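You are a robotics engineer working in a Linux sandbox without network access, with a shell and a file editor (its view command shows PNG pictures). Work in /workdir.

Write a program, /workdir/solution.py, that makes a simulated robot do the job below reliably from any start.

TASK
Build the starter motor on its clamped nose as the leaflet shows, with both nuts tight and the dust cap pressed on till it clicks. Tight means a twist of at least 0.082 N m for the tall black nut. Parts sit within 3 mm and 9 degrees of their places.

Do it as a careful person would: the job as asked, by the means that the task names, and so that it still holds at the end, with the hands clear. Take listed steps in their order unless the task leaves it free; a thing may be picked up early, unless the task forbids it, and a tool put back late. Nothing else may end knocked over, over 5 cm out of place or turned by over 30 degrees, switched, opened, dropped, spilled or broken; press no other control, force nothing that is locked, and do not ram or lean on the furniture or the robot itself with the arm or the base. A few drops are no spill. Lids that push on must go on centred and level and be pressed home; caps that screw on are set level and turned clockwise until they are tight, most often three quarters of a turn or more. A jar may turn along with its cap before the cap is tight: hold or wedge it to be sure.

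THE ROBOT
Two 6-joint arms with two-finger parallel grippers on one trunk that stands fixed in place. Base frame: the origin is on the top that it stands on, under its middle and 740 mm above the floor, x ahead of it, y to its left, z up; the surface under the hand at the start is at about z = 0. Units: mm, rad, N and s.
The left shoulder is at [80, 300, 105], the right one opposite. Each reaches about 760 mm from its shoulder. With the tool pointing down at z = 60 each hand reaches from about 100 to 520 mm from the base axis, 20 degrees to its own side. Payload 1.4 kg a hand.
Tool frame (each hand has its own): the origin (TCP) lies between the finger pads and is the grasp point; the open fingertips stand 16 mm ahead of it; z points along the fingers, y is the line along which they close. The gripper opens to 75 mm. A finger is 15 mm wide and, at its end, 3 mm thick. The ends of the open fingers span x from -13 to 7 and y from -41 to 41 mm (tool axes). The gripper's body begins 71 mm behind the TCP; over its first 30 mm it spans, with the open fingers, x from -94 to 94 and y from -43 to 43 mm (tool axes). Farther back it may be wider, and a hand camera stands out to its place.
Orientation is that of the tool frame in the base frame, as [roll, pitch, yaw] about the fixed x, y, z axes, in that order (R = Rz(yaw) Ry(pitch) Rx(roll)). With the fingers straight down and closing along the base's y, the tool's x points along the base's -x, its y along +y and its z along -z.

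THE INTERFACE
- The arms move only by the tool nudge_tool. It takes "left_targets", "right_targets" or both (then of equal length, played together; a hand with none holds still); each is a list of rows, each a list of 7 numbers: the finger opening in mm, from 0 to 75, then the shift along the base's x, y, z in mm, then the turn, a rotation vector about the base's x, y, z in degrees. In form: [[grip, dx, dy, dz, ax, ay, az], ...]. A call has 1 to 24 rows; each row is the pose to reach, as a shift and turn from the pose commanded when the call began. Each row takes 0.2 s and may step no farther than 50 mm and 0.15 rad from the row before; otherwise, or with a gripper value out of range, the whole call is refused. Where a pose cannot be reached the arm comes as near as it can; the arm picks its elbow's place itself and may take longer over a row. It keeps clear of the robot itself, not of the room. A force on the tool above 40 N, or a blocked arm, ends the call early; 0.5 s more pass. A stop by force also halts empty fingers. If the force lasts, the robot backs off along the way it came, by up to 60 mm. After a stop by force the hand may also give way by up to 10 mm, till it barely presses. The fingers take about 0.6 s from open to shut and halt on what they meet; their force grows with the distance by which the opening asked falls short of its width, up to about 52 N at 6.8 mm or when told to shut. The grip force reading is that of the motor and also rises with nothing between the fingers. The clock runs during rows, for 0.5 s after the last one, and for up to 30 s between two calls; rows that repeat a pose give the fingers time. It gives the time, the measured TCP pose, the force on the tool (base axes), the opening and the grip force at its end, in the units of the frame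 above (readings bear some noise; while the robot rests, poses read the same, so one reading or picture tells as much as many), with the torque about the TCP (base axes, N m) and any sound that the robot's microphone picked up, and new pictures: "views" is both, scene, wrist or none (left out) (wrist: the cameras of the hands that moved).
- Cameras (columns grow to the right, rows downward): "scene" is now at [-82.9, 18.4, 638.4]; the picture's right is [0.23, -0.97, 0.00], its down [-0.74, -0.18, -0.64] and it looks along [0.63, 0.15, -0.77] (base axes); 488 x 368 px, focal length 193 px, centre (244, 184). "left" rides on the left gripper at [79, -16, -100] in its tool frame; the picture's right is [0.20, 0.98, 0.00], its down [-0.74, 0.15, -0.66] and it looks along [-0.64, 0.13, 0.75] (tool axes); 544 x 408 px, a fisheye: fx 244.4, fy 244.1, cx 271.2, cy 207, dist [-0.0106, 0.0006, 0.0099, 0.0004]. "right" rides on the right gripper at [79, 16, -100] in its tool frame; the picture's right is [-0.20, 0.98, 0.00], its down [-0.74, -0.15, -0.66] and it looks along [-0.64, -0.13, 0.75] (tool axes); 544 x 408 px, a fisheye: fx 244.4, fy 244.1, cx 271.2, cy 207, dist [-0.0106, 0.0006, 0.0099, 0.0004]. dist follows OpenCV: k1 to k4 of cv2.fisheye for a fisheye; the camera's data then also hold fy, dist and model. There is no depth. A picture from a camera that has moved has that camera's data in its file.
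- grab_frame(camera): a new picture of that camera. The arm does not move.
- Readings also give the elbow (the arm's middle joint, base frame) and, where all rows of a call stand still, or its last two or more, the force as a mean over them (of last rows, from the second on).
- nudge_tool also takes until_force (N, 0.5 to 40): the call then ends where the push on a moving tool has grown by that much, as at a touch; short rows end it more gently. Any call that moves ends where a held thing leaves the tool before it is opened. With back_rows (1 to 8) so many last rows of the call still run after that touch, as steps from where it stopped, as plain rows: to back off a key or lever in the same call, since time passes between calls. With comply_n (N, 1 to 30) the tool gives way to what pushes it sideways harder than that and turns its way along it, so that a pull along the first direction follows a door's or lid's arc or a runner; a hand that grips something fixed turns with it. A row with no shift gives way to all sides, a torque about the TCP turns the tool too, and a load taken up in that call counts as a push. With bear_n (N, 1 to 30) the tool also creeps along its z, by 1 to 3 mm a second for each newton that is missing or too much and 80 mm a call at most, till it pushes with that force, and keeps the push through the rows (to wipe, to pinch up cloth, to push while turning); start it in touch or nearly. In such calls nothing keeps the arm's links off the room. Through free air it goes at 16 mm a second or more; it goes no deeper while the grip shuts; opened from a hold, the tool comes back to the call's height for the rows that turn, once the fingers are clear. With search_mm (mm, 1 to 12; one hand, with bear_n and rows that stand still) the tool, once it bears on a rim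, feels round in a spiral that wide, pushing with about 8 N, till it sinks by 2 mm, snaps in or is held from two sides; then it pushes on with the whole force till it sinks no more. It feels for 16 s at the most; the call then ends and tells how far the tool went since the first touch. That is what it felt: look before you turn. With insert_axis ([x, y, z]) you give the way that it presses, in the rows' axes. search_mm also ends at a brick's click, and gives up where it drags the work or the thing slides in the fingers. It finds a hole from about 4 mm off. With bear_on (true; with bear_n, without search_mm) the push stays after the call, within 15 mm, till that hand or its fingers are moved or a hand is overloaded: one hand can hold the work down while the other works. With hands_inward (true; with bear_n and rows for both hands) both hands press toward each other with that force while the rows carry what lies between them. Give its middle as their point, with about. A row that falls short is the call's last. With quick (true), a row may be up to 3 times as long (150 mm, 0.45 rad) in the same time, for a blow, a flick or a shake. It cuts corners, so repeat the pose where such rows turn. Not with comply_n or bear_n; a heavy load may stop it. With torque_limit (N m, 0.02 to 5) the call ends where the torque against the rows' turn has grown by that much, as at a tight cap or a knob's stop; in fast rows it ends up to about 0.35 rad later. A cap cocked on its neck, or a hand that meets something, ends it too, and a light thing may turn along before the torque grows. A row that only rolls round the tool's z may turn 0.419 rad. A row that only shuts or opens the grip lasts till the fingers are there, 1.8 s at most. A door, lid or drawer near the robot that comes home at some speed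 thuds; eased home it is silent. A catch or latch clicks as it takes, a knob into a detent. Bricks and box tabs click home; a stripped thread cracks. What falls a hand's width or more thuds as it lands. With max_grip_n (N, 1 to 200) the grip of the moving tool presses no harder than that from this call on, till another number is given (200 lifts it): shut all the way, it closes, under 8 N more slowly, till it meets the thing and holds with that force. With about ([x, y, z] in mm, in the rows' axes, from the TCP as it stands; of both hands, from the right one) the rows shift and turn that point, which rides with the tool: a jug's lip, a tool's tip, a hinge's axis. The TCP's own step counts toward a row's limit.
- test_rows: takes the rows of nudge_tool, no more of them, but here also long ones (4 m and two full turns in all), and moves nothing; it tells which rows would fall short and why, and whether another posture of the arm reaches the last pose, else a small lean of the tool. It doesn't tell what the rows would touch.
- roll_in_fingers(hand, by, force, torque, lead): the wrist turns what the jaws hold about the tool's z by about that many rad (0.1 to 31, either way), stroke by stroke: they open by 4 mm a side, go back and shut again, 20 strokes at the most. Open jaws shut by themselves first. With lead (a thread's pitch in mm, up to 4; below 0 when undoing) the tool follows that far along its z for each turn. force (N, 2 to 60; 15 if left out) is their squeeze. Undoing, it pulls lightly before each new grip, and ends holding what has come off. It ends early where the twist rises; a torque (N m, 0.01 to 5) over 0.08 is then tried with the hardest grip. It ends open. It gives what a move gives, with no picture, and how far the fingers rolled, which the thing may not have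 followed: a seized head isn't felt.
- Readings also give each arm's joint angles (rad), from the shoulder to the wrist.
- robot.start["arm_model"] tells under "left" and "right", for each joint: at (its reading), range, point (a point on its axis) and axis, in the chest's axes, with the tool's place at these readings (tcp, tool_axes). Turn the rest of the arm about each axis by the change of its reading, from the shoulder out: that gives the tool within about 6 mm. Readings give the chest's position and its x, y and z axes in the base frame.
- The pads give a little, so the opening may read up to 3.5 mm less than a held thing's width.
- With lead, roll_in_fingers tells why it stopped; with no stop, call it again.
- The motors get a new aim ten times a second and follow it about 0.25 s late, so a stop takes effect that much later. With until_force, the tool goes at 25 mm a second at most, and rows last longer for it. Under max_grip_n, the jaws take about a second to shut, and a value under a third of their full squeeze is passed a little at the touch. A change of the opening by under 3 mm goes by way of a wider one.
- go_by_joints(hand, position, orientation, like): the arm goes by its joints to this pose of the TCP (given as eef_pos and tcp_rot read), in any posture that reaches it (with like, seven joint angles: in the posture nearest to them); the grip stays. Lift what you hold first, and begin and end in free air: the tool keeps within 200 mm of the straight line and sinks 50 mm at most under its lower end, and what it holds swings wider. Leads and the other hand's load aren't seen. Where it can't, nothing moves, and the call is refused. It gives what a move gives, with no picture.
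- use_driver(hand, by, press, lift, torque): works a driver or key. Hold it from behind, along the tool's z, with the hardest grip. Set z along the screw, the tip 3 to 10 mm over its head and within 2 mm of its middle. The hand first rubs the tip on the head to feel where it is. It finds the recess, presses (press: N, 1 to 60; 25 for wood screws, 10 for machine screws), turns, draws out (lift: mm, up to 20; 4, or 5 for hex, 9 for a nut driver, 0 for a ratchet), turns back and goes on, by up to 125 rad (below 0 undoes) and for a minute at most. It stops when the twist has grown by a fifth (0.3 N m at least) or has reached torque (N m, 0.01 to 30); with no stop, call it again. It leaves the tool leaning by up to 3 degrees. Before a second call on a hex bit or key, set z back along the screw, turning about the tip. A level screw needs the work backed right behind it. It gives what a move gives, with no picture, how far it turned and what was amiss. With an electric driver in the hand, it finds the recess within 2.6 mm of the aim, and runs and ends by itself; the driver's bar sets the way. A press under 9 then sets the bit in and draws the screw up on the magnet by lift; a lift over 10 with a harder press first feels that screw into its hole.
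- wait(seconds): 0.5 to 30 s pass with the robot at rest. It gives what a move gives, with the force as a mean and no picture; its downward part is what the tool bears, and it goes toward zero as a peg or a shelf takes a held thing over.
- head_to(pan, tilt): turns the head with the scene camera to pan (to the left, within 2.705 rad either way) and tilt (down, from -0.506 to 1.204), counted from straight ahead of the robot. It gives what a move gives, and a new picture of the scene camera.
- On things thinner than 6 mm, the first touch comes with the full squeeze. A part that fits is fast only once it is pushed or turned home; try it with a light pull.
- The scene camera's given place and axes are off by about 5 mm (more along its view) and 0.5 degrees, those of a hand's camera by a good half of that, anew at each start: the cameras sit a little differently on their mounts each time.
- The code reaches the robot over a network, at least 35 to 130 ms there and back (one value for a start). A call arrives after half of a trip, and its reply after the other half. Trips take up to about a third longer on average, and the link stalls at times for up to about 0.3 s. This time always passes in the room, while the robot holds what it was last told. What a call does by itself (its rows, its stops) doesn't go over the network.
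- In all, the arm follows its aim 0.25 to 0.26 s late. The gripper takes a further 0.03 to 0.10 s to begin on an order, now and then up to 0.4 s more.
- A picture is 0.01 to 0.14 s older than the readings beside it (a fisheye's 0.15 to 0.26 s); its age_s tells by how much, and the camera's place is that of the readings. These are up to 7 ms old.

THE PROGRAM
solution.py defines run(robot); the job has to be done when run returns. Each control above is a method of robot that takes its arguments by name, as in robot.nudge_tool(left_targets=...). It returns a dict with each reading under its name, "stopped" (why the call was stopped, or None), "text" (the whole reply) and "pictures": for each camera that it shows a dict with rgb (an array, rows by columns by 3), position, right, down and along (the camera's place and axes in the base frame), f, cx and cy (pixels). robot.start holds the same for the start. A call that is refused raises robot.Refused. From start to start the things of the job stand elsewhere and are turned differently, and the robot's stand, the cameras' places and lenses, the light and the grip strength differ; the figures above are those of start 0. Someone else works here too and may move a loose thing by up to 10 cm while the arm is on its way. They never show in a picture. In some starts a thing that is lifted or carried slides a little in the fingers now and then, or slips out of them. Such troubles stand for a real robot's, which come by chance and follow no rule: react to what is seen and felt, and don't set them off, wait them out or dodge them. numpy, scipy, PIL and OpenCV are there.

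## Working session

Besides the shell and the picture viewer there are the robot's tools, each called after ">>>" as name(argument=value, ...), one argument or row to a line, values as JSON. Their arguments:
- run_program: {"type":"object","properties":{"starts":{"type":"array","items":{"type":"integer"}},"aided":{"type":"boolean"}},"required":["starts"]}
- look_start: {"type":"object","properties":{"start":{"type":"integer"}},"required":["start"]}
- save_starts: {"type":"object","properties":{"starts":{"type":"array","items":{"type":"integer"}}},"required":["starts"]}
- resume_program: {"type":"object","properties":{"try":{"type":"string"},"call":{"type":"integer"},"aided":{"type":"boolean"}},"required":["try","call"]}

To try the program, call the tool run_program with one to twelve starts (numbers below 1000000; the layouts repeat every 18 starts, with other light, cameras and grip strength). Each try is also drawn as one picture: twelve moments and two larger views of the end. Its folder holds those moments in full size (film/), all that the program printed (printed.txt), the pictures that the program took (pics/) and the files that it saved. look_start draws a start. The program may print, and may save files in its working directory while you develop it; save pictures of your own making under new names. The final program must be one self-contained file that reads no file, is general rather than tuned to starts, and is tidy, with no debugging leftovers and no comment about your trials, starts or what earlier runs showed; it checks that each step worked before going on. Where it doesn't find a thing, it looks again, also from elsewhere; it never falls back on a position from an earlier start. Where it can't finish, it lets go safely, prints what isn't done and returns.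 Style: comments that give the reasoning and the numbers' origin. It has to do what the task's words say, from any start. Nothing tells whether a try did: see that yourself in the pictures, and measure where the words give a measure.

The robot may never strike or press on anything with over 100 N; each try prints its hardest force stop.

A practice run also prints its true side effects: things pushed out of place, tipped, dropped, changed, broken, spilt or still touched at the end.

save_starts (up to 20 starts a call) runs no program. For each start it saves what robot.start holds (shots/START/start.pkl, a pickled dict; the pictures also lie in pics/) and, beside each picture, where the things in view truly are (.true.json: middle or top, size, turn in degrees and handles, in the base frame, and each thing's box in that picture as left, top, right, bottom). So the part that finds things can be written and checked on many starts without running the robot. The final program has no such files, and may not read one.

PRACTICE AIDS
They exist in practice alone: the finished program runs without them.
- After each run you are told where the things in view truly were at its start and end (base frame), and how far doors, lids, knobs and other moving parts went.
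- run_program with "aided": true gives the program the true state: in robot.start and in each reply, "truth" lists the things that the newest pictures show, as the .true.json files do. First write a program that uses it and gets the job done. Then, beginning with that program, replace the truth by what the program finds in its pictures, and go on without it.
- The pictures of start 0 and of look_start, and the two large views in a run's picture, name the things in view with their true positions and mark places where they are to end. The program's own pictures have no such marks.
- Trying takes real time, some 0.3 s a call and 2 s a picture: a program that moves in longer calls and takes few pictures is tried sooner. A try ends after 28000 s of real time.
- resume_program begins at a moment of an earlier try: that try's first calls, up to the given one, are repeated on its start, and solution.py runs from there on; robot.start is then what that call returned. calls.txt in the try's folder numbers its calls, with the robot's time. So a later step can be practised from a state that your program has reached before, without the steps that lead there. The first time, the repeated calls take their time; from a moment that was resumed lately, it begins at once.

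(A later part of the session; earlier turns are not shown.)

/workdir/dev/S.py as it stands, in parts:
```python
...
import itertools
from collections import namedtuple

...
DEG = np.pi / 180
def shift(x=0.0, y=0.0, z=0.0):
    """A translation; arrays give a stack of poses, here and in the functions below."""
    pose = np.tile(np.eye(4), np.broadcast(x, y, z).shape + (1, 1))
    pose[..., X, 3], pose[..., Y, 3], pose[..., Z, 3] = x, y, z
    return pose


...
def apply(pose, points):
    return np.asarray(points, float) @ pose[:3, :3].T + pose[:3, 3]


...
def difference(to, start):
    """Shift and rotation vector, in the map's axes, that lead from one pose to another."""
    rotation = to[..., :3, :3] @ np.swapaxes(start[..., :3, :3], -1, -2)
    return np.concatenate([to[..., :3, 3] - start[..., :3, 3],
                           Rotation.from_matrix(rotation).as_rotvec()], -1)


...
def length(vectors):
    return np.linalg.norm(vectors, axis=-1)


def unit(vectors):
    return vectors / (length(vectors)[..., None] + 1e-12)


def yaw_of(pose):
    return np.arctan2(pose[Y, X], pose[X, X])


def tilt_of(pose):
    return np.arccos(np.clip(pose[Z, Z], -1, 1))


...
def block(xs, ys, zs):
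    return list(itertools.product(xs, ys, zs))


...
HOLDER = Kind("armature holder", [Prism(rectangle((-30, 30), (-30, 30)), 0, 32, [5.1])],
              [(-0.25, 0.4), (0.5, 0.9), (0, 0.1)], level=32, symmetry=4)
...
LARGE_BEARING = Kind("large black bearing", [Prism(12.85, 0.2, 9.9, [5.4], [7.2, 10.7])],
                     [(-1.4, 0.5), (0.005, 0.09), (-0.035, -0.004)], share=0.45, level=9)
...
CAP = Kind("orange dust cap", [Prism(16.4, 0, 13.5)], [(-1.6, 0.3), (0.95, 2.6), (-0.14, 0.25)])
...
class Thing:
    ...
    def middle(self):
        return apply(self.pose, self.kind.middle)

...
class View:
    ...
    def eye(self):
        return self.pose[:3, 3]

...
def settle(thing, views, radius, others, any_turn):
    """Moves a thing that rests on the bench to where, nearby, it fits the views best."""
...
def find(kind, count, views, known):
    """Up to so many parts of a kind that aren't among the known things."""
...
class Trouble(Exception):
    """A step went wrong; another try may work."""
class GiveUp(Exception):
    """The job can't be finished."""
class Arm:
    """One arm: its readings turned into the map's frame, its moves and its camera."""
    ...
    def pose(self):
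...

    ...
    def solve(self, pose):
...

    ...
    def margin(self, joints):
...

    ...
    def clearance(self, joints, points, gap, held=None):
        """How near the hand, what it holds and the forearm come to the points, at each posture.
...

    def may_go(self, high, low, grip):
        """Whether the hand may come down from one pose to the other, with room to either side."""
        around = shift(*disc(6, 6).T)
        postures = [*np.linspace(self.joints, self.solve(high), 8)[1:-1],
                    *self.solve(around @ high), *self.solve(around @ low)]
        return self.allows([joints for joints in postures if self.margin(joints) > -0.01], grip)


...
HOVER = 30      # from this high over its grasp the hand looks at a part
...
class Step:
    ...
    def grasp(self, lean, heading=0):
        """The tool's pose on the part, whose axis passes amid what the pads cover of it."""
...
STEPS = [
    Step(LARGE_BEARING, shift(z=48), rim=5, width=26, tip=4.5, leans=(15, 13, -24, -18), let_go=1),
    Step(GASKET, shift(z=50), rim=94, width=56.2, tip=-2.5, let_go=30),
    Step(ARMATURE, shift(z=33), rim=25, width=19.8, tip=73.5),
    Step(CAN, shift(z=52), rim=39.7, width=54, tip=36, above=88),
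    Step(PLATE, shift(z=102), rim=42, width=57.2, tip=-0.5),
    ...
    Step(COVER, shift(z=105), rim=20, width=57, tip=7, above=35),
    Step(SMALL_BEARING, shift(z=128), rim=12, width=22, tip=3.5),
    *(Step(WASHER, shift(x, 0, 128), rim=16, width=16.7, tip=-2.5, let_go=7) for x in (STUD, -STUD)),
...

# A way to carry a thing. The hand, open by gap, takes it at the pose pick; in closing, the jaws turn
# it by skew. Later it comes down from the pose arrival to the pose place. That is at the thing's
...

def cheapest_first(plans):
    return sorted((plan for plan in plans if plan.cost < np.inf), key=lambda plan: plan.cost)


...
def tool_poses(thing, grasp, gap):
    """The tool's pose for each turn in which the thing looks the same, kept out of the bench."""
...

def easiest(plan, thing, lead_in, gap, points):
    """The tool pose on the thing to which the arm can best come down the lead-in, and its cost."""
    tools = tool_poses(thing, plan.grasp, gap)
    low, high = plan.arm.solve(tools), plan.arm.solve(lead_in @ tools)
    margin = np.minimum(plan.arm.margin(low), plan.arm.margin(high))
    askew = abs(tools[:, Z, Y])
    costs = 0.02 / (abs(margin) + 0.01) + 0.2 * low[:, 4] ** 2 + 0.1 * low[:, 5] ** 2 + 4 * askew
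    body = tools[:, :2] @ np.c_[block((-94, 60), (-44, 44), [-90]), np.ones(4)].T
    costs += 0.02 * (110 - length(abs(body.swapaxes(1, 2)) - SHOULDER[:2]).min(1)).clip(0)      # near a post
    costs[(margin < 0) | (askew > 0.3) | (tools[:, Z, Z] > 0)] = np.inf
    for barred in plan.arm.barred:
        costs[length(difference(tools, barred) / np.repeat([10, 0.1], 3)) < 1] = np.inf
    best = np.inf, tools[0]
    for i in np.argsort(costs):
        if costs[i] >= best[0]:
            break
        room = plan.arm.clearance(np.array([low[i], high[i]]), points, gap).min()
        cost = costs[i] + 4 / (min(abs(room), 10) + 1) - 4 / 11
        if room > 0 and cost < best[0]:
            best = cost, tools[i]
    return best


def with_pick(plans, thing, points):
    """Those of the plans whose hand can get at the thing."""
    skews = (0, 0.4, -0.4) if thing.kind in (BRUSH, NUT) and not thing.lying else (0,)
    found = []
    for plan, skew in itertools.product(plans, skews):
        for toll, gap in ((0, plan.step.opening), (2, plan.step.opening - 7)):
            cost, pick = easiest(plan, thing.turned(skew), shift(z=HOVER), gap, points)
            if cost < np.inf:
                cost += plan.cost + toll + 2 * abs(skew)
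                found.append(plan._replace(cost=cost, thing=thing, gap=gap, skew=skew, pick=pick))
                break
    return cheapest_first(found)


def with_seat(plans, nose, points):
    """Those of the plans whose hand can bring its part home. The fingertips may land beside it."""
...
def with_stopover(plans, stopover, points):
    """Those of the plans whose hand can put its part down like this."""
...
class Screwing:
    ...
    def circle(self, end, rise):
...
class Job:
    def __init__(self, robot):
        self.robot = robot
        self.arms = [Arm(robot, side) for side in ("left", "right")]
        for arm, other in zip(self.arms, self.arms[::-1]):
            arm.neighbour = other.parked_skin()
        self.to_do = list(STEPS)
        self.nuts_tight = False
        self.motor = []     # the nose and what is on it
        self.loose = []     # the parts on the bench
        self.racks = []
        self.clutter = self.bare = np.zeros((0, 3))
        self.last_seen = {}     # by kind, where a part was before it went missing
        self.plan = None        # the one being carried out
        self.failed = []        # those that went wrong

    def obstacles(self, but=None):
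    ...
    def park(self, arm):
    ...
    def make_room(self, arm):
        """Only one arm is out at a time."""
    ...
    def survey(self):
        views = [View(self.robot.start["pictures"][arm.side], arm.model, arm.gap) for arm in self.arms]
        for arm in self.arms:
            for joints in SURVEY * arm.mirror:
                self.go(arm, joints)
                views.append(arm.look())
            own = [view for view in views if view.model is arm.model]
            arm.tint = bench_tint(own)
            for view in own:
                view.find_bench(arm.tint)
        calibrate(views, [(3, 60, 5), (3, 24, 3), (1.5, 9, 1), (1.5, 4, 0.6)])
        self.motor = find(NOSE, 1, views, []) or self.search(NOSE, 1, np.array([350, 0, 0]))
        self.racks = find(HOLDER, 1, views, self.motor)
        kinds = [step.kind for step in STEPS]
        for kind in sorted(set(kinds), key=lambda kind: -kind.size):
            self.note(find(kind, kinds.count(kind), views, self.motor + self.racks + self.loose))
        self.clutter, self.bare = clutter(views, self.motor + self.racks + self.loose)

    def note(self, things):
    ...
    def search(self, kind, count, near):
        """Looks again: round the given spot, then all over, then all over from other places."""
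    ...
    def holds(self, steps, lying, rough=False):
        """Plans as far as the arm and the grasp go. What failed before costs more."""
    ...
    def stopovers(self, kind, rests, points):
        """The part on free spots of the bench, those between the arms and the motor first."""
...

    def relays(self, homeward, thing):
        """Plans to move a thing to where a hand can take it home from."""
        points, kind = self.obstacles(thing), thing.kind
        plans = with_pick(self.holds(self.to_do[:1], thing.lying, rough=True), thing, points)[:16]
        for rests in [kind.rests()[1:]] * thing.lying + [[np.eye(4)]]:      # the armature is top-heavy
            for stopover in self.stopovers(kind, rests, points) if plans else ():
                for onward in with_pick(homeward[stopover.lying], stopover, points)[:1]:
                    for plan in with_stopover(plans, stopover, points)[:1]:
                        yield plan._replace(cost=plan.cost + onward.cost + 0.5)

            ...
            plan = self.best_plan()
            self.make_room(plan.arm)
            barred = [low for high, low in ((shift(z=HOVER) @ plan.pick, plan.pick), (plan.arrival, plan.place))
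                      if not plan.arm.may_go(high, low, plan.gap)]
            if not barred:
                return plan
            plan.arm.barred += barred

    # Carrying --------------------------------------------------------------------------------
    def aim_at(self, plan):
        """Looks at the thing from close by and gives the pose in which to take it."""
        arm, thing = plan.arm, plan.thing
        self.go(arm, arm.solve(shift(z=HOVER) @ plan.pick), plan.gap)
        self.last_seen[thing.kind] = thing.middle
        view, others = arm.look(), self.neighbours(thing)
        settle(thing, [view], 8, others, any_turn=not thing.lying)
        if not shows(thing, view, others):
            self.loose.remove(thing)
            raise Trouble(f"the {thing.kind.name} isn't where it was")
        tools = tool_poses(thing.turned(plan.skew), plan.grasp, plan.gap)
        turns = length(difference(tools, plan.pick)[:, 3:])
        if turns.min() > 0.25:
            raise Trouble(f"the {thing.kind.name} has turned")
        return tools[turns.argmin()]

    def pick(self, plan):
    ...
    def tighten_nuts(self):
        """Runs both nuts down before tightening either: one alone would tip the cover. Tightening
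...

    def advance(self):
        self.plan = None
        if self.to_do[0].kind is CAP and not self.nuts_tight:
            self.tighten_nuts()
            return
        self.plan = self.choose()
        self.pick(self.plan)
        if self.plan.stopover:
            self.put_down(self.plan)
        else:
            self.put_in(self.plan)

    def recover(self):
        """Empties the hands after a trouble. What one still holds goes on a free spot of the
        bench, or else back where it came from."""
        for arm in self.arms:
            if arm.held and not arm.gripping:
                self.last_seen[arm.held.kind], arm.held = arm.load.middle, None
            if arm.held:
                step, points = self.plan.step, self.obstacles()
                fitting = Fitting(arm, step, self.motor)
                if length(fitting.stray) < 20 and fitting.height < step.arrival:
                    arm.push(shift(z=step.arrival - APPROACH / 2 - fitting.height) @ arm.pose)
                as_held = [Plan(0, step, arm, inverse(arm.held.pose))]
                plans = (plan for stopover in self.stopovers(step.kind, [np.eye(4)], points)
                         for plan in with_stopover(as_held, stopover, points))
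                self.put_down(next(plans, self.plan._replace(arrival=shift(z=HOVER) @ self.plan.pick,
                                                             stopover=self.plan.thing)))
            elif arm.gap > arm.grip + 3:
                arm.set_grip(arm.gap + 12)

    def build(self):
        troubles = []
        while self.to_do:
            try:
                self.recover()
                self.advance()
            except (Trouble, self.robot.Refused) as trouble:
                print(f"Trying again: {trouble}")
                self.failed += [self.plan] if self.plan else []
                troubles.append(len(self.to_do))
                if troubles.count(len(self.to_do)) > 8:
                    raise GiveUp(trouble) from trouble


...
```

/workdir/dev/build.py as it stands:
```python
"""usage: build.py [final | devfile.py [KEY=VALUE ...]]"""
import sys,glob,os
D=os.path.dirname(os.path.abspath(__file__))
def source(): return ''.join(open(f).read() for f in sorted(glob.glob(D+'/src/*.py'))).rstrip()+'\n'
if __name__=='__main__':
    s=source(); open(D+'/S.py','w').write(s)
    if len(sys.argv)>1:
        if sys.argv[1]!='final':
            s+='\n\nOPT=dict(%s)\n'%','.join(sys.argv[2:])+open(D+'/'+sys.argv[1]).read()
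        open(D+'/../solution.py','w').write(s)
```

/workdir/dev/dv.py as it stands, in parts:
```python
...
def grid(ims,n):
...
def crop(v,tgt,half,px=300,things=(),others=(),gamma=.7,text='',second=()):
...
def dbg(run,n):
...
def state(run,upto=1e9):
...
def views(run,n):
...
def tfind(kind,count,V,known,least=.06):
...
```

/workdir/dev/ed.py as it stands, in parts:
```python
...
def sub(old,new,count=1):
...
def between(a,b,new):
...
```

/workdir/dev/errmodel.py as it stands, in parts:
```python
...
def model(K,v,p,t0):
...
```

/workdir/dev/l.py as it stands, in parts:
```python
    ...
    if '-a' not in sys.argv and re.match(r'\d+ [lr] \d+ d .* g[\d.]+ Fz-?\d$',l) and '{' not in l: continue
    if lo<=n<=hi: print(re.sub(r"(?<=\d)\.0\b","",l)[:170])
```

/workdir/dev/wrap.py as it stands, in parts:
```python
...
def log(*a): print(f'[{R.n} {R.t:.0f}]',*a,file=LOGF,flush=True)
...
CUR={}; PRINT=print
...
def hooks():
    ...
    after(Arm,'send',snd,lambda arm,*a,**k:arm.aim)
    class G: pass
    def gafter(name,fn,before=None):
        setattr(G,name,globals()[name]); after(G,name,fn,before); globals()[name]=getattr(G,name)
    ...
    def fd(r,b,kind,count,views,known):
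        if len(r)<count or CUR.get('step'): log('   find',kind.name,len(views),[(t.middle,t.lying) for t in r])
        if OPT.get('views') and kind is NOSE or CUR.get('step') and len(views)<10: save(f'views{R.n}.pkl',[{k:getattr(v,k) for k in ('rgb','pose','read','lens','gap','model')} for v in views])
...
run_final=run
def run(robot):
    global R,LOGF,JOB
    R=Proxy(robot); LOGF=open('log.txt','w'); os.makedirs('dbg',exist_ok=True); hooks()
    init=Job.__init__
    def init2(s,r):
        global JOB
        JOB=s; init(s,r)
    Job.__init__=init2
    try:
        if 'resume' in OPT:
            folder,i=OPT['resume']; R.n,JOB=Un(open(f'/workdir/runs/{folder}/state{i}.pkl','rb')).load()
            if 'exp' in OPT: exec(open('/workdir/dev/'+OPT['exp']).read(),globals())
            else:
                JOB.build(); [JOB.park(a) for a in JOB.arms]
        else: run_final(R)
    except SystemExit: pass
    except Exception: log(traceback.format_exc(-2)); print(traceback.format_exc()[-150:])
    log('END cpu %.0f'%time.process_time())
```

View /workdir/tmp/a.png

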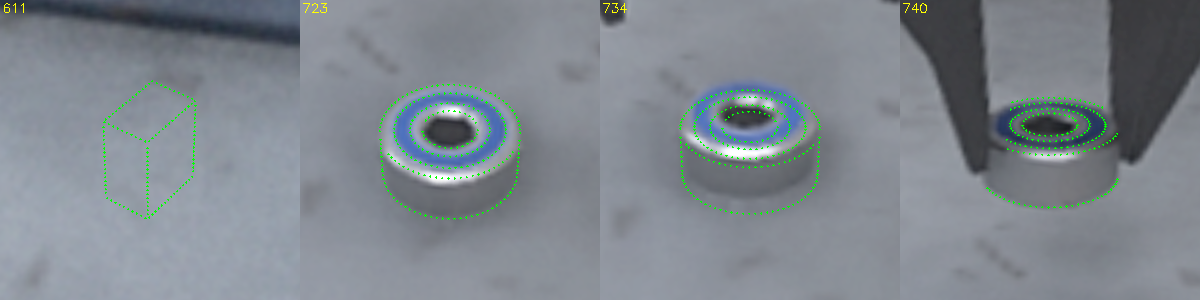

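```bash
cd /workdir/dev; export OMP_NUM_THREADS=1; cat > t2.py <<'EOF'
from dv import *
import re
ims=[]
for run in ('035_start24','035_start19','035_start27','033_start26'):
    d=glob.glob(f'/workdir/runs/{run}*')[0]; L=open(d+'/log.txt').read().split('\n'); side=None; got={}
    for l in L:
        if ' plan ' in l: side=l.split()[4]
        if ' like ' in l:
            n=int(l[1:].split()[0]); got.setdefault(side,[]).append(n)
    for side in ('right','left'):
        v=min((dbg(run,n)[0] for n in got[side][:6]),key=lambda v:abs(v.gap-30)); T=v.tool; tgt=apply(T,[0,0,10]); half=26; px=300
        o=crop(v,tgt,half,px,text=run[-2:]+side)
        dd=tgt-v.eye; D=length(dd); z=dd/D; x=unit(np.cross(z,[0,0,1.])); y=np.cross(z,x)
        Q=apply(T,block((-6,6),(-v.gap/2-2.5,-v.gap/2,v.gap/2,v.gap/2+2.5),[16]))-v.eye
        for q in np.stack([Q@x,Q@y],-1)/(Q@z)[...,None]*D*px/2/half+(px-1)/2: cv2.circle(o,tuple((q*8).astype(int).tolist()),12,(0,0,255),-1,cv2.LINE_8,3)
        ims.append(o); print(run,side,v.model.errors[12:15])
cv2.imwrite('/workdir/tmp/a.png',grid(ims,4))
EOF
rm -f ../tmp/a.png; python t2.py
```

```text
Traceback (most recent call last):
  File "/workdir/dev/t2.py", line 11, in <module>
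    v=min((dbg(run,n)[0] for n in got[side][:6]),key=lambda v:abs(v.gap-30)); T=v.tool; tgt=apply(T,[0,0,10]); half=26; px=300
  File "/workdir/dev/t2.py", line 11, in <genexpr>
    v=min((dbg(run,n)[0] for n in got[side][:6]),key=lambda v:abs(v.gap-30)); T=v.tool; tgt=apply(T,[0,0,10]); half=26; px=300
           ~~~^^^^^^^
  File "/workdir/dev/dv.py", line 27, in dbg
    d=glob.glob(f'/workdir/runs/{run}*')[0]; o=Un(open(f'{d}/dbg/{n:04d}.pkl','rb')).load(); v=View.__new__(View)
                                                  ~~~~^^^^^^^^^^^^^^^^^^^^^^^^^^^^^
FileNotFoundError: [Errno 2] No such file or directory: '/workdir/runs/035_start24/dbg/0117.pkl'
```

View /workdir/tmp/a.png

```text
The path /workdir/tmp/a.png does not exist. Please provide a valid path.
```

```bash
cd /workdir/dev; export OMP_NUM_THREADS=1; sed -i "s/if ' like ' in l:/if ' SEAT ' in l:/" t2.py; python t2.py
```

```text
035_start24 right [3.4 2.4 4.9]
035_start24 left [ 1.0 -0.2 -0.3]
035_start19 right [-1.9  0.3  0.7]
035_start19 left [ 0.3  1.1 -8.6]
035_start27 right [ 2.9  1.6 -6.9]
035_start27 left [5.5 3.5 2.1]Traceback (most recent call last):
  File "/workdir/dev/t2.py", line 11, in <module>
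    v=min((dbg(run,n)[0] for n in got[side][:6]),key=lambda v:abs(v.gap-30)); T=v.tool; tgt=apply(T,[0,0,10]); half=26; px=300
                                  ~~~^^^^^^
KeyError: 'right'
```

View /workdir/tmp/a.png

```text
The path /workdir/tmp/a.png does not exist. Please provide a valid path.
```

```bash
cd /workdir/dev; export OMP_NUM_THREADS=1; sed -i "s/,'033_start26'/,'027_start21'/; s/for side in ('right','left'):/for side in got:/" t2.py; python t2.py | tail -2
```

```text
027_start21 left [-0.9  1.9 -1.4]
027_start21 right [-0.3 -0.5  0.0]
```

View /workdir/tmp/a.png

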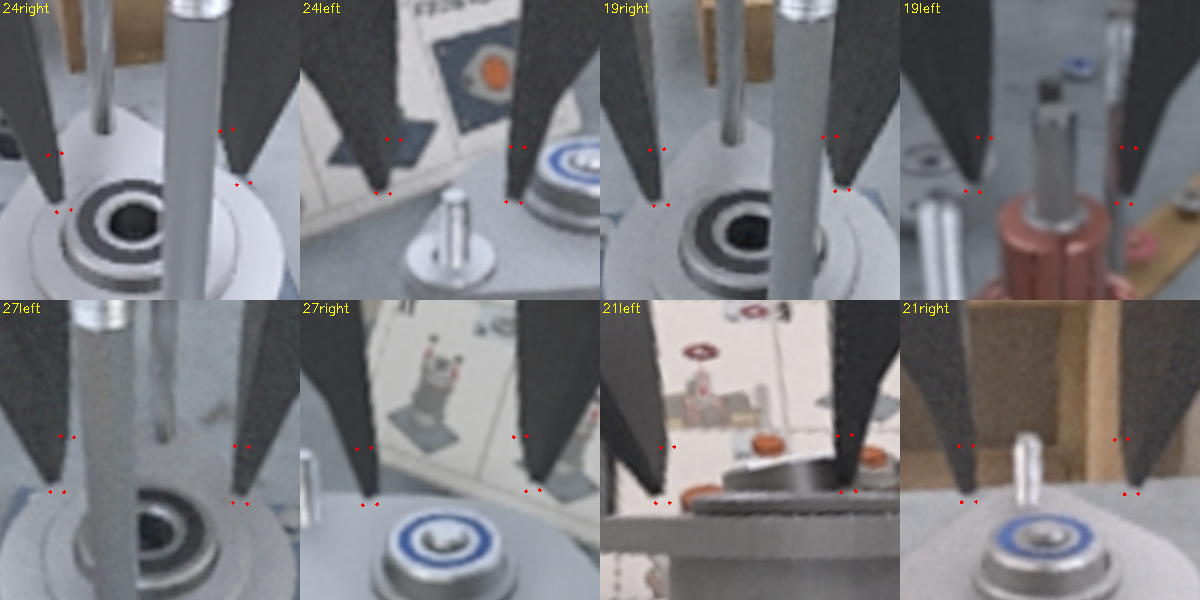

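```bash
cd /workdir/dev; export OMP_NUM_THREADS=1; cat > t2.py <<'EOF'
from dv import *
J=state('035_start24',84)
c=J.clutter; print(c[length(c[:,:2]-(426,-36))<70])
t=Thing(LARGE_BEARING,shift(426,-36,0)); J.loose.append(t); pts=J.obstacles(t)
H=with_seat(J.holds(STEPS[:1],False),J.motor[0],pts); print([(p.arm.side,round(p.cost,1),round(180-tilt_of(p.place)/DEG)) for p in H])
print([(p.arm.side,round(p.cost,1)) for p in with_pick(H,t,pts)], J.motor[0].pose[:2,3], yaw_of(J.motor[0].pose)/DEG)
K=state('035_start24',160)
for a,b in zip(J.arms,K.arms): print(a.model.errors[12:15],b.model.errors[12:15],(a.model.errors[:6]/DEG),(b.model.errors[:6]/DEG))
for lean in (11,13,15,17,-18,-24):
  for arm in J.arms:
    low=J.motor[0].pose@STEPS[0].seat@shift(z=1); tools=tool_poses(Thing(LARGE_BEARING,low),STEPS[0].grasp(lean),30); j=arm.solve(tools); h=arm.solve(shift(z=16)@tools); ok=np.flatnonzero((arm.margin(j)>-.1))
    print(lean,arm.side,[(int(i*15),round(float(arm.margin(h[i])),2),round(float(r),1)) for i in ok if (r:=arm.clearance(np.array([j[i],h[i]]),pts[pts[:,2]>60],30).min())>-1])
EOF
python t2.py
```

```text
[]
[('right', np.float64(1.1), 13), ('left', np.float64(1.1), 13), ('right', np.float64(1.2), 15), ('left', np.float64(1.2), 15)]
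[('right', np.float64(1.1)), ('left', np.float64(1.2)), ('right', np.float64(1.2)), ('left', np.float64(1.2))] [342.5  26.6] 88.32374866771664
[ 0.9 -0.2 -0.1] [ 1.0 -0.2 -0.2] [-2.1 -0.2  0.1 -1.0 -2.6  0.3] [-2.1 -0.2  0.1 -1.0 -2.5  0.4]
[3.4 2.4 4.9] [3.4 2.4 4.9] [-1.4  0.2  0.7  3.3  0.0  3.5] [-1.4  0.2  0.7  3.3  0.0  3.5]
11 left [(165, 0.27, 0.2), (180, 0.32, 0.5), (195, 0.35, 0.2), (345, -0.02, 0.2)]
11 right [(0, 0.31, 0.5), (15, 0.27, 0.2), (345, 0.34, 0.2)]
13 left [(165, 0.3, 2.1), (180, 0.35, 2.4), (195, 0.39, 2.1), (345, -0.04, 2.1)]
13 right [(0, 0.36, 2.4), (15, 0.3, 2.1), (345, 0.39, 2.1)]
15 left [(165, 0.32, 0.4), (180, 0.38, 1.8), (195, 0.44, 0.4), (345, -0.05, 0.4)]
15 right [(0, 0.4, 1.8), (15, 0.34, 0.4), (345, 0.45, 0.4)]
17 left []
17 right []
-18 left []
-18 right []
-24 left []
-24 right []
```

```bash
cd /workdir/dev; export OMP_NUM_THREADS=1; cat > t2.py <<'EOF'
from dv import *
J=state('035_start24',84); V=views('035_start24',84); known=J.motor+J.racks[:2]+J.loose[:6]
r=tfind(LARGE_BEARING,1,V,known); t=r[0]; print(t.pose)
J.loose.append(t); pts=J.obstacles(t)
H=with_seat(J.holds(STEPS[:1],False),J.motor[0],pts); print(len(H),len(with_pick(H,t,pts)), [len(a.barred) for a in J.arms])
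EOF
python t2.py; head -c 600 ../runs/035_start24/log.txt; sed -n 76,90p ../runs/035_start24/calls.txt
```

```text
   [426 -36   5] L26 s47 p33 n4
   [ 401 -245    5] L7 s19 p28 n4
   [488  67   5] L7 s23 p25 n4
   [ 305 -273    5] L1 s27 p7 n4
   [357 106   5] L2 s15 p17 n4
   [ 426 -224    5] L3 s6 p32 n4
[[  1.0   0.0   0.0 426.2]
 [  0.0   1.0   0.0 -35.8]
 [  0.0   0.0   1.0   0.0]
 [  0.0   0.0   0.0   1.0]]
4 4 [0, 0]
[84 86] STEP 0 large black bearing cpu 30
[84 86] PRINT Trying again: no hand can bring the large black bearing to its place
[84 86] STEP 0 large black bearing cpu 32
[114 157]    plan 0 right cost 1.1 lean 13  
[116 165]   r 23 d [ 104.3   -6.6 -167.7] 118  g38.0 Fz-1 
[117 165]    like [425.9 -36.1   5.0] [ 0.1 -0.7  0.0] 0 L63 s63 p27
[118 167]   r 4 d [ -3.1   0.1 -20.8] 0  g38.0 Fz2 
[119 168]   r 3 d [  0.1   0.6 -10.6] 0  g38.0 Fz1 
[120 169]   r 3 d [ 0.1  0.5 -0.4] 0  g38.0 Fz0 
[121 171]   r 3 d [0.5 0.2 1.1] 0  g38.0 Fz-1 
[122 172]   r 3 d [ 0.3 -0.2  0.7] 0  g38.0 Fz-1 
[123 173] 76 77.7 s test_rows
77 80.1 s nudge_tool
78 80.2 s grab_frame
79 80.4 s test_rows
80 83.5 s nudge_tool
81 83.6 s grab_frame
82 83.7 s test_rows
83 86.0 s nudge_tool
84 86.1 s grab_frame
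85 115.5 s test_rows
86 120.1 s nudge_tool
87 120.3 s test_rows
88 123.7 s nudge_tool
89 123.8 s grab_frame
90 124.0 s test_rows
```

```bash
cd /workdir/dev; export OMP_NUM_THREADS=1; cat t.py; cat > e1.py <<'EOF'
from ed import *
sub("rim=12, width=22, tip=3.5)","rim=12, width=22, tip=2, let_go=1)")
sub("settle(thing, [view], 8, others","settle(thing, [view], 13, others")
between("    def relays(","    # Carrying --",'''    def permitted(self, plan):
        """Whether the robot will go to those ends of the plan that are settled."""
        arm = plan.arm
        self.make_room(arm)
        for high, low in ((plan.hover, plan.pick), (plan.arrival, plan.place)):
            if low is not None and (arm.bars(low) or not arm.may_go(high, low, plan.step.opening)):
                arm.barred.append(low)
                return False
        return True

    def relays(self, homeward, thing):
        """Plans to move a thing to where a hand can take it home from."""
        points, kind = self.obstacles(thing), thing.kind
        plans = with_pick(self.holds(self.to_do[:1], thing.lying, rough=True), thing, points)
        plans = list(itertools.islice(filter(self.permitted, plans), 16))
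        for rests in [kind.rests()[1:]] * thing.lying + [[np.eye(4)]]:      # the armature is top-heavy
            for stopover in self.stopovers(kind, rests, points) if plans else ():
                for onward in with_pick(homeward[stopover.lying], stopover, points)[:1]:
                    for plan in with_stopover(plans, stopover, points)[:1]:
                        yield plan._replace(cost=plan.cost + onward.cost + 0.5)

    def plans(self):
        """The plans for the next part, the best first. Parts that are alike may go in in any order."""
        kind = self.to_do[0].kind
        steps = [step for step in self.to_do if step.kind is kind]
        if not any(thing.kind is kind for thing in self.loose):
            self.note(self.search(kind, len(steps), self.last_seen.get(kind, self.motor[0].middle)))
        things = [thing for thing in self.loose if thing.kind is kind]
        points = self.obstacles(things[0] if len(things) == 1 else None)
        homeward = [with_seat(self.holds(steps, lying), self.motor[0], points) for lying in (False, True)]
        plans = [plan for thing in things for plan in with_pick(homeward[thing.lying], thing, self.obstacles(thing))]
        if all(plan.cost > 3 for plan in plans):
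            plans += [plan for thing in things for plan in itertools.islice(self.relays(homeward, thing), 8)]
        if not plans:       # they may be mere look-alikes, or have been moved since
            self.loose = [thing for thing in self.loose if thing.kind is not kind]
            raise Trouble(f"no hand can bring the {kind.name} to its place")
        return cheapest_first(plans)

    def choose(self):
        """The best plan that the robot will carry out. What it bars is left out when planning anew."""
        while True:
            plans = self.plans()
            for plan in plans:
                if plan.cost < plans[0].cost + 1 and self.permitted(plan):
                    return plan

''')
sub('''    for barred in plan.arm.barred:
        costs[length(difference(tools, barred) / np.repeat([10, 0.1], 3)) < 1] = np.inf
''','')
sub("(tools[:, Z, Z] > 0)] = np.inf","(tools[:, Z, Z] > 0) | plan.arm.bars(tools)] = np.inf")
sub('''    def may_go(self''','''    def bars(self, tools):
        """Which of the tool poses are much like one that is barred."""
        return np.any([length(difference(tools, pose) / np.repeat([10, 0.1], 3)) < 1 for pose in self.barred], 0)

    def may_go(self''')
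between("# A way to carry a thing.","\n\ndef cheapest_first",'''# A way to carry a thing. The hand, open by gap, comes down from the pose hover and takes it at the
# pose pick; in closing, the jaws turn it by skew. Later it comes down from the pose arrival to the
# pose place. That is at the thing's seat, unless a stopover is given.
Plan = namedtuple("Plan", "cost step arm grasp thing gap skew hover pick arrival place stopover",
                  defaults=[None] * 8)
''')
sub("skew=skew, pick=pick))","skew=skew,\n                                           hover=shift(z=HOVER) @ pick, pick=pick))")
sub("arm.solve(shift(z=HOVER) @ plan.pick), plan.gap)","arm.solve(plan.hover), plan.gap)")
between("self.plan._replace(arrival=shift","            elif arm.gap","self.plan._replace(arrival=self.plan.hover, stopover=self.plan.thing)))\n")
sub('''        self.clutter = self.bare = np.zeros((0, 3))
''','''        self.clutter = np.zeros((0, 3))
        self.bare = None    # points on the bare bench, once it is surveyed
''')
sub("        self.racks = find(HOLDER, 1, views, self.motor)\n","        self.racks, self.loose = find(HOLDER, 1, views, self.motor), []\n")
between("    def advance(","    def recover(",'''    def advance(self):
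        self.plan = None
        if self.bare is None:
            self.survey()
        elif self.to_do[0].kind is CAP and not self.nuts_tight:
            self.tighten_nuts()
        else:
            self.plan = self.choose()
            self.pick(self.plan)
            (self.put_down if self.plan.stopover else self.put_in)(self.plan)

''')
between("    def build(",None,'''    def withdraw(self):
        for arm in sorted(self.arms, key=lambda arm: abs(arm.pose[Y, 3])):
            self.park(arm)

    def attempt(self, work):
        """Tells whether the work went through. A fit to a useless picture fails with a ValueError."""
        try:
            self.recover()
            work()
        except (Trouble, self.robot.Refused, ValueError) as trouble:
            print(f"Trying again: {trouble}")
            self.failed += [self.plan] if self.plan else []
            return False
        return True

    def build(self):
        tries = Counter()
        while self.to_do:
            tries[len(self.to_do)] += 1
            if tries[len(self.to_do)] > 12:
                raise GiveUp("a step went wrong too often")
            self.attempt(self.advance)


def run(robot):
    job = Job(robot)
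    try:
        job.build()
        print("The motor is built.")
    except GiveUp as reason:
        undone = [step.kind.name for step in job.to_do] + ["tightening the nuts"] * (not job.nuts_tight)
        print(f"Stopped, because {reason}. Not done: {', '.join(undone)}.")
    if not any(job.attempt(job.withdraw) for _ in range(3)):
        print("The hands could not be drawn clear.")
''')
sub("from collections import namedtuple","from collections import Counter, namedtuple")
sub("if len(r)<count or CUR.get('step'): log('   find',kind.name,len(views),[(t.middle,t.lying) for t in r])","log('   find' if len(r)<count or JOB.bare is not None else '   surv',kind.name,len(views),*[str(t.middle.round().astype(int))+'L'*t.lying for t in r])")
sub("    class G: pass\n","""    S0=Arm.send
    def S1(arm,*a,**k):
        try: return S0(arm,*a,**k)
        except Trouble: t=arm.reply['text']; i=t.find('out of reach'); log('   FELL',t[max(0,i-60):i+160].replace('\\n',' ')); raise
    Arm.send=S1
    class G: pass
""")
sub("JOB.build(); [JOB.park(a) for a in JOB.arms]","Job.__init__=lambda s,r:setattr(s,'__dict__',JOB.__dict__); run_final(R)")
EOF
python e1.py; sed -i "s/    if lo<=n<=hi: print/    if '-a' not in sys.argv and ' surv ' in l: continue\n    if lo<=n<=hi: print/" l.py; python build.py wrap.py views=1; python -m pyflakes S.py 2>&1 | head
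```

```text
from dv import *
import os
class R: pass
def job_for(s):
    M,V,tr=pickle.load(open(f'../tmp/S{s}.pkl','rb'))
    r=R(); r.start=pickle.load(open(f'../runs/006_start{s}/log.pkl','rb'))[0]; J=Job(r)
    for a in J.arms: a.model=M[a.side]
    K,P=pickle.load(open(f'../tmp/K{s}.pkl','rb'))
    if not isinstance(P,tuple): P=clutter(V,[Thing(BY[n],p) for n,p in K]); pickle.dump((K,P),open(f'../tmp/K{s}.pkl','wb'))
    K=[Thing(BY[n],p) for n,p in K]
    J.motor=K[:1]; J.clutter,J.bare=P; ks=[st.kind for st in STEPS]; J.loose=[t for t in K if t.kind in ks]; J.racks=[t for t in K[1:] if t.kind not in ks]
    return J
def nos(*a): raise GiveUp()
Job.search=nos
if __name__=='__main__':
  for s in map(int,sys.argv[1:]):
    J=job_for(s); o=[]; t0=time.time()
    while J.to_do:
        try: p=J.best_plan()
        except GiveUp:
            st=J.to_do.pop(0); o.append(st.kind.name.split()[-1][:3]+':XX%s'%[t.middle[:2].round().tolist() for t in J.loose if t.kind is st.kind]); J.motor.append(Thing(st.kind,J.motor[0].pose@st.seat)); continue
        J.loose.remove(p.thing); relay=bool(p.stopover)
        if relay or p.cost>2.2: o.append(p.step.kind.name.split()[-1][:3]+':%s%.1f/%.0f'%(p.arm.side[0],p.cost,180-tilt_of(p.arrival)/DEG)+'R'*int(relay))
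        if relay: J.loose.append(p.stopover)
        else: J.to_do.remove(p.step); J.motor.append(Thing(p.step.kind,J.motor[0].pose@p.step.seat))
    J.motor.pop(); print(s,round(time.time()-t0),*o,[[round(2*Screwing(a,st,n,32,J.motor,J.obstacles(n)).swing/DEG) for a in J.arms] for st in STEPS[14:16] for n in J.motor[-2:] if length((J.motor[0].pose@st.seat-n.pose)[:2,3])<1])
python3.13: No module named pyflakes
```

>>> run_program(
  starts=[108,110,112,113,115,118],
)

```text
start 108: the program ran to its end; ended at 1357 s after 996 calls; force stops 0; side effects: none; picture: runs/036_start108/film.png
truly, at the start (base frame, mm): large black bearing middle [139.0, 47.0, 5.0], turned 107.0 degrees; green starter gasket middle [299.0, 285.0, 12.0], turned -53.0 degrees; starter armature middle [449.0, 260.0, 54.0], turned -116.0 degrees; black magnet can middle [179.0, 196.0, 25.0], turned -141.0 degrees; brown brush plate middle [285.0, 155.0, 5.0], turned -111.0 degrees; carbon brush middle [530.0, -155.0, 8.0], turned -92.0 degrees; carbon brush middle [506.0, -309.0, 8.0], turned -94.0 degrees; alloy end cover middle [383.0, -115.0, 14.0], turned 37.0 degrees; small blue bearing middle [459.0, -254.0, 5.0], turned 140.0 degrees; steel stud washer middle [258.0, -92.0, 15.0], turned -62.0 degrees; steel stud washer middle [278.0, -131.0, 15.0], turned -62.0 degrees; tall black nut middle [404.0, 111.0, 6.0], turned -113.0 degrees; tall black nut middle [594.0, -311.0, 6.0], turned -128.0 degrees; orange dust cap middle [303.0, -259.0, 7.0], turned -56.0 degrees; armature holder middle [378.0, 185.0, 16.0], turned -90.0 degrees; gasket rest middle [299.0, 285.0, 6.0], turned -53.0 degrees
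truly, at the end (base frame, mm): green starter gasket middle [348.0, 30.0, 51.0], turned -91.0 degrees; starter armature middle [348.0, 30.0, 86.0], turned -116.0 degrees; black magnet can middle [348.0, 30.0, 77.0], turned -141.0 degrees; brown brush plate middle [348.0, 29.0, 106.0], turned -91.0 degrees; alloy end cover middle [348.0, 30.0, 118.0], turned 90.0 degrees; small blue bearing middle [348.0, 30.0, 132.0], turned 180.0 degrees; steel stud washer middle [347.0, 66.0, 129.0], turned -49.0 degrees; steel stud washer middle [347.0, -6.0, 129.0], turned -64.0 degrees; tall black nut middle [348.0, 66.0, 135.0], turned 175.0 degrees; tall black nut middle [348.0, -6.0, 135.0], turned -153.0 degrees; orange dust cap middle [348.0, 30.0, 135.0], turned -26.0 degrees; copper lighting coil middle [263.0, -360.0, 15.0], turned 174.0 degrees; green charging coil middle [263.0, -430.0, 15.0], turned -177.0 degrees; copper lighting coil middle [323.0, -395.0, 15.0], turned 177.0 degrees; gasket rest middle [299.0, 285.0, 6.0], turned -53.0 degrees; cream source coil middle [264.0, -500.0, 18.0], turned -176.0 degrees
994 The motor is built.

start 110: the program ran to its end; ended at 1463 s after 1087 calls; force stops 1, the hardest at 48 N; side effects: none; picture: runs/036_start110/film.png
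truly, at the start (base frame, mm): large black bearing middle [449.0, 161.0, 5.0], turned 49.0 degrees; green starter gasket middle [257.0, 391.0, 12.0], turned -106.0 degrees; starter armature middle [275.0, 264.0, 54.0], turned -108.0 degrees; black magnet can middle [167.0, 180.0, 25.0], turned 177.0 degrees; brown brush plate middle [471.0, 285.0, 5.0], turned 95.0 degrees; carbon brush middle [345.0, -117.0, 8.0], turned -34.0 degrees; carbon brush middle [322.0, 290.0, 8.0], turned -176.0 degrees; carbon brush middle [352.0, 26.0, 8.0], turned 58.0 degrees; alloy end cover middle [240.0, 78.0, 14.0], turned -83.0 degrees; small blue bearing middle [489.0, 45.0, 5.0], turned 124.0 degrees; steel stud washer middle [278.0, -53.0, 15.0], turned -113.0 degrees; tall black nut middle [389.0, -188.0, 6.0], turned -75.0 degrees; tall black nut middle [307.0, -226.0, 6.0], turned 122.0 degrees; orange dust cap middle [469.0, -112.0, 7.0], turned 109.0 degrees; armature holder middle [378.0, 285.0, 16.0], turned -90.0 degrees; five-pole core middle [435.0, -326.0, 6.0], turned -76.0 degrees
truly, at the end (base frame, mm): green starter gasket middle [348.0, 130.0, 51.0], turned 90.0 degrees; black magnet can middle [348.0, 130.0, 77.0], turned -126.0 degrees; brown brush plate middle [348.0, 130.0, 106.0], turned -90.0 degrees; alloy end cover middle [348.0, 130.0, 118.0], turned 90.0 degrees; steel stud washer middle [347.0, 94.0, 129.0], turned -87.0 degrees; steel stud washer middle [347.0, 166.0, 129.0], turned -15.0 degrees; tall black nut middle [348.0, 94.0, 135.0], turned -76.0 degrees; tall black nut middle [348.0, 166.0, 135.0], turned 115.0 degrees; orange dust cap middle [348.0, 130.0, 135.0], turned 112.0 degrees; green charging coil middle [263.0, -330.0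, 15.0], turned -177.0 degrees; cream source coil middle [264.0, -400.0, 18.0], turned -176.0 degrees; gasket rest middle [257.0, 391.0, 6.0], turned -106.0 degrees; copper lighting coil middle [263.0, -260.0, 15.0], turned 174.0 degrees; green charging coil middle [323.0, -365.0, 15.0], turned -173.0 degrees; copper lighting coil middle [323.0, -295.0, 15.0], turned 177.0 degrees; armature holder middle [378.0, 285.0, 16.0], turned -90.0 degrees
241 Trying again: the starter armature isn't home
371 d in row 6 (left hand): the force on the tool passed its limit at 48 N
530 Trying again: the alloy end cover isn't where it was
1085 The motor is built.

start 112: the program ran to its end; ended at 1401 s after 972 calls; force stops 0; side effects: none; picture: runs/036_start112/film.png
truly, at the start (base frame, mm): large black bearing middle [254.0, -119.0, 5.0], turned -170.0 degrees; green starter gasket middle [336.0, 291.0, 12.0], turned -94.0 degrees; starter armature middle [314.0, -55.0, 54.0], turned -120.0 degrees; black magnet can middle [489.0, 309.0, 25.0], turned -81.0 degrees; brown brush plate middle [158.0, 117.0, 5.0], turned 145.0 degrees; carbon brush middle [434.0, -33.0, 8.0], turned -160.0 degrees; carbon brush middle [369.0, -83.0, 8.0], turned -79.0 degrees; red thrust washer middle [314.0, -141.0, 15.0], turned -84.0 degrees; alloy end cover middle [446.0, -108.0, 14.0], turned -40.0 degrees; small blue bearing middle [105.0, -67.0, 5.0], turned 179.0 degrees; steel stud washer middle [318.0, -185.0, 15.0], turned -84.0 degrees; steel stud washer middle [323.0, -229.0, 15.0], turned -84.0 degrees; tall black nut middle [308.0, 116.0, 6.0], turned 90.0 degrees; orange dust cap middle [433.0, -238.0, 7.0], turned -92.0 degrees; gasket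 rest middle [336.0, 291.0, 6.0], turned -94.0 degrees; armature holder middle [378.0, 185.0, 16.0], turned -90.0 degrees
truly, at the end (base frame, mm): green starter gasket middle [348.0, 30.0, 51.0], turned 91.0 degrees; starter armature middle [348.0, 30.0, 86.0], turned -91.0 degrees; black magnet can middle [348.0, 30.0, 77.0], turned -142.0 degrees; brown brush plate middle [348.0, 30.0, 106.0], turned 90.0 degrees; alloy end cover middle [348.0, 30.0, 118.0], turned -90.0 degrees; small blue bearing middle [348.0, 30.0, 132.0], turned -137.0 degrees; steel stud washer middle [349.0, 66.0, 129.0], turned -50.0 degrees; steel stud washer middle [349.0, -6.0, 129.0], turned -91.0 degrees; tall black nut middle [348.0, 66.0, 135.0], turned 90.0 degrees; tall black nut middle [348.0, -6.0, 135.0], turned 59.0 degrees; orange dust cap middle [348.0, 30.0, 135.0], turned -48.0 degrees; copper lighting coil middle [263.0, -360.0, 15.0], turned 174.0 degrees; green charging coil middle [263.0, -430.0, 15.0], turned -177.0 degrees; copper lighting coil middle [323.0, -395.0, 15.0], turned 177.0 degrees; cream source coil middle [264.0, -500.0, 18.0], turned -176.0 degrees; green charging coil middle [323.0, -465.0, 15.0], turned -173.0 degrees
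514 Trying again: the tall black nut isn't where it was
970 The motor is built.

start 113: the program ran to its end; ended at 1849 s after 1504 calls; force stops 0; side effects: none; picture: runs/036_start113/film.png
truly, at the start (base frame, mm): large black bearing middle [368.0, 293.0, 5.0], turned 115.0 degrees; green starter gasket middle [246.0, 288.0, 12.0], turned -93.0 degrees; starter armature middle [314.0, -25.0, 60.0], turned -164.0 degrees; black magnet can middle [478.0, -51.0, 25.0], turned -175.0 degrees; brown brush plate middle [145.0, 0.0, 5.0], turned -52.0 degrees; carbon brush middle [403.0, -94.0, 8.0], turned -135.0 degrees; red thrust washer middle [253.0, -100.0, 15.0], turned -75.0 degrees; alloy end cover middle [435.0, -174.0, 14.0], turned 151.0 degrees; small blue bearing middle [464.0, 55.0, 5.0], turned -95.0 degrees; steel stud washer middle [265.0, -143.0, 15.0], turned -75.0 degrees; steel stud washer middle [276.0, -185.0, 15.0], turned -75.0 degrees; tall black nut middle [472.0, -272.0, 6.0], turned -59.0 degrees; tall black nut middle [437.0, 130.0, 6.0], turned 51.0 degrees; orange dust cap middle [170.0, -186.0, 7.0], turned 171.0 degrees; armature holder middle [378.0, 185.0, 16.0], turned -90.0 degrees; copper lighting coil middle [323.0, -395.0, 15.0], turned 177.0 degrees
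truly, at the end (base frame, mm): green starter gasket middle [348.0, 30.0, 51.0], turned -90.0 degrees; black magnet can middle [348.0, 29.0, 77.0], turned -122.0 degrees; brown brush plate middle [348.0, 30.0, 106.0], turned -90.0 degrees; carbon brush middle [402.0, 91.0, 4.0], turned -44.0 degrees; alloy end cover middle [349.0, 30.0, 118.0], turned 90.0 degrees; steel stud washer middle [349.0, 66.0, 129.0], turned -49.0 degrees; steel stud washer middle [349.0, -6.0, 129.0], turned -62.0 degrees; tall black nut middle [348.0, -6.0, 135.0], turned -119.0 degrees; tall black nut middle [348.0, 66.0, 135.0], turned 27.0 degrees; orange dust cap middle [349.0, 30.0, 135.0], turned 171.0 degrees; copper lighting coil middle [263.0, -360.0, 15.0], turned 174.0 degrees; green charging coil middle [263.0, -430.0, 15.0], turned -177.0 degrees; gasket rest middle [246.0, 288.0, 6.0], turned -93.0 degrees; copper lighting coil middle [323.0, -395.0, 15.0], turned 177.0 degrees; green charging coil middle [323.0, -465.0, 15.0], turned -173.0 degrees; cream source coil middle [264.0, -500.0, 18.0], turned -176.0 degrees
330 Trying again: the carbon brush won't go in
605 Trying again: a place is beyond the right arm
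848 Trying again: the alloy end cover won't go in
1502 The motor is built.

start 115: the program ran to its end; ended at 1514 s after 1102 calls; force stops 0; side effects: none; picture: runs/036_start115/film.png
truly, at the start (base frame, mm): large black bearing middle [240.0, 158.0, 5.0], turned -173.0 degrees; green starter gasket middle [248.0, 273.0, 12.0], turned -89.0 degrees; starter armature middle [480.0, 83.0, 54.0], turned 150.0 degrees; black magnet can middle [444.0, 292.0, 25.0], turned -163.0 degrees; brown brush plate middle [478.0, 191.0, 5.0], turned -79.0 degrees; carbon brush middle [420.0, -195.0, 8.0], turned 133.0 degrees; carbon brush middle [596.0, -242.0, 8.0], turned 106.0 degrees; carbon brush middle [410.0, 13.0, 8.0], turned 166.0 degrees; carbon brush middle [264.0, 102.0, 8.0], turned 81.0 degrees; red thrust washer middle [258.0, -144.0, 15.0], turned -85.0 degrees; alloy end cover middle [424.0, -121.0, 14.0], turned -88.0 degrees; steel stud washer middle [262.0, -188.0, 15.0], turned -85.0 degrees; steel stud washer middle [266.0, -231.0, 15.0], turned -85.0 degrees; tall black nut middle [478.0, -78.0, 6.0], turned -31.0 degrees; tall black nut middle [447.0, 4.0, 6.0], turned 148.0 degrees; orange dust cap middle [495.0, -26.0, 7.0], turned 169.0 degrees
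truly, at the end (base frame, mm): green starter gasket middle [348.0, 30.0, 51.0], turned -89.0 degrees; black magnet can middle [348.0, 29.0, 77.0], turned 124.0 degrees; brown brush plate middle [348.0, 29.0, 106.0], turned -90.0 degrees; alloy end cover middle [348.0, 30.0, 118.0], turned 90.0 degrees; steel stud washer middle [347.0, -6.0, 129.0], turned -69.0 degrees; steel stud washer middle [347.0, 66.0, 129.0], turned -53.0 degrees; tall black nut middle [348.0, 66.0, 135.0], turned -124.0 degrees; tall black nut middle [348.0, -6.0, 135.0], turned 93.0 degrees; orange dust cap middle [348.0, 30.0, 135.0], turned 126.0 degrees; copper lighting coil middle [263.0, -360.0, 15.0], turned 174.0 degrees; green charging coil middle [263.0, -430.0, 15.0], turned -177.0 degrees; gasket rest middle [248.0, 273.0, 6.0], turned -89.0 degrees; copper lighting coil middle [323.0, -395.0, 15.0], turned 177.0 degrees; cream source coil middle [264.0, -500.0, 18.0], turned -176.0 degrees; green charging coil middle [323.0, -465.0, 15.0], turned -173.0 degrees; pegged washer holder middle [263.0, -187.0, 9.0], turned -85.0 degrees
422 Trying again: the carbon brush has turned
495 Trying again: a place is beyond the left arm
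1100 The motor is built.

start 118: the program ran to its end; ended at 1319 s after 1005 calls; force stops 0; side effects: none; picture: runs/036_start118/film.png
truly, at the start (base frame, mm): large black bearing middle [492.0, 152.0, 5.0], turned -83.0 degrees; green starter gasket middle [191.0, 176.0, 12.0], turned -122.0 degrees; starter armature middle [306.0, 81.0, 60.0], turned 157.0 degrees; black magnet can middle [397.0, 298.0, 25.0], turned 99.0 degrees; brown brush plate middle [250.0, -98.0, 5.0], turned 0.0 degrees; carbon brush middle [318.0, -324.0, 8.0], turned 61.0 degrees; carbon brush middle [504.0, -259.0, 8.0], turned -44.0 degrees; red thrust washer middle [426.0, -78.0, 15.0], turned -98.0 degrees; alloy end cover middle [207.0, -205.0, 14.0], turned 17.0 degrees; small blue bearing middle [496.0, -153.0, 5.0], turned -172.0 degrees; steel stud washer middle [419.0, -122.0, 15.0], turned -98.0 degrees; steel stud washer middle [413.0, -165.0, 15.0], turned -98.0 degrees; tall black nut middle [290.0, -215.0, 6.0], turned 7.0 degrees; orange dust cap middle [464.0, 25.0, 7.0], turned -58.0 degrees; armature holder middle [378.0, 185.0, 16.0], turned -90.0 degrees; copper lighting coil middle [323.0, -395.0, 15.0], turned 177.0 degrees
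truly, at the end (base frame, mm): green starter gasket middle [348.0, 30.0, 51.0], turned -90.0 degrees; black magnet can middle [348.0, 29.0, 77.0], turned 39.0 degrees; brown brush plate middle [348.0, 30.0, 106.0], turned 91.0 degrees; alloy end cover middle [348.0, 30.0, 118.0], turned 90.0 degrees; steel stud washer middle [347.0, -6.0, 129.0], turned -88.0 degrees; steel stud washer middle [347.0, 66.0, 129.0], turned -87.0 degrees; tall black nut middle [348.0, 66.0, 135.0], turned -9.0 degrees; tall black nut middle [348.0, -6.0, 135.0], turned -25.0 degrees; orange dust cap middle [348.0, 30.0, 135.0], turned -44.0 degrees; copper lighting coil middle [263.0, -360.0, 15.0], turned 174.0 degrees; green charging coil middle [263.0, -430.0, 15.0], turned -177.0 degrees; copper lighting coil middle [323.0, -395.0, 15.0], turned 177.0 degrees; cream source coil middle [264.0, -500.0, 18.0], turned -176.0 degrees; green charging coil middle [323.0, -465.0, 15.0], turned -173.0 degrees; gasket rest middle [191.0, 176.0, 6.0], turned -122.0 degrees; armature holder middle [378.0, 185.0, 16.0], turned -90.0 degrees
555 Trying again: the fingers missed the steel stud washer
1003 The motor is built.
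```

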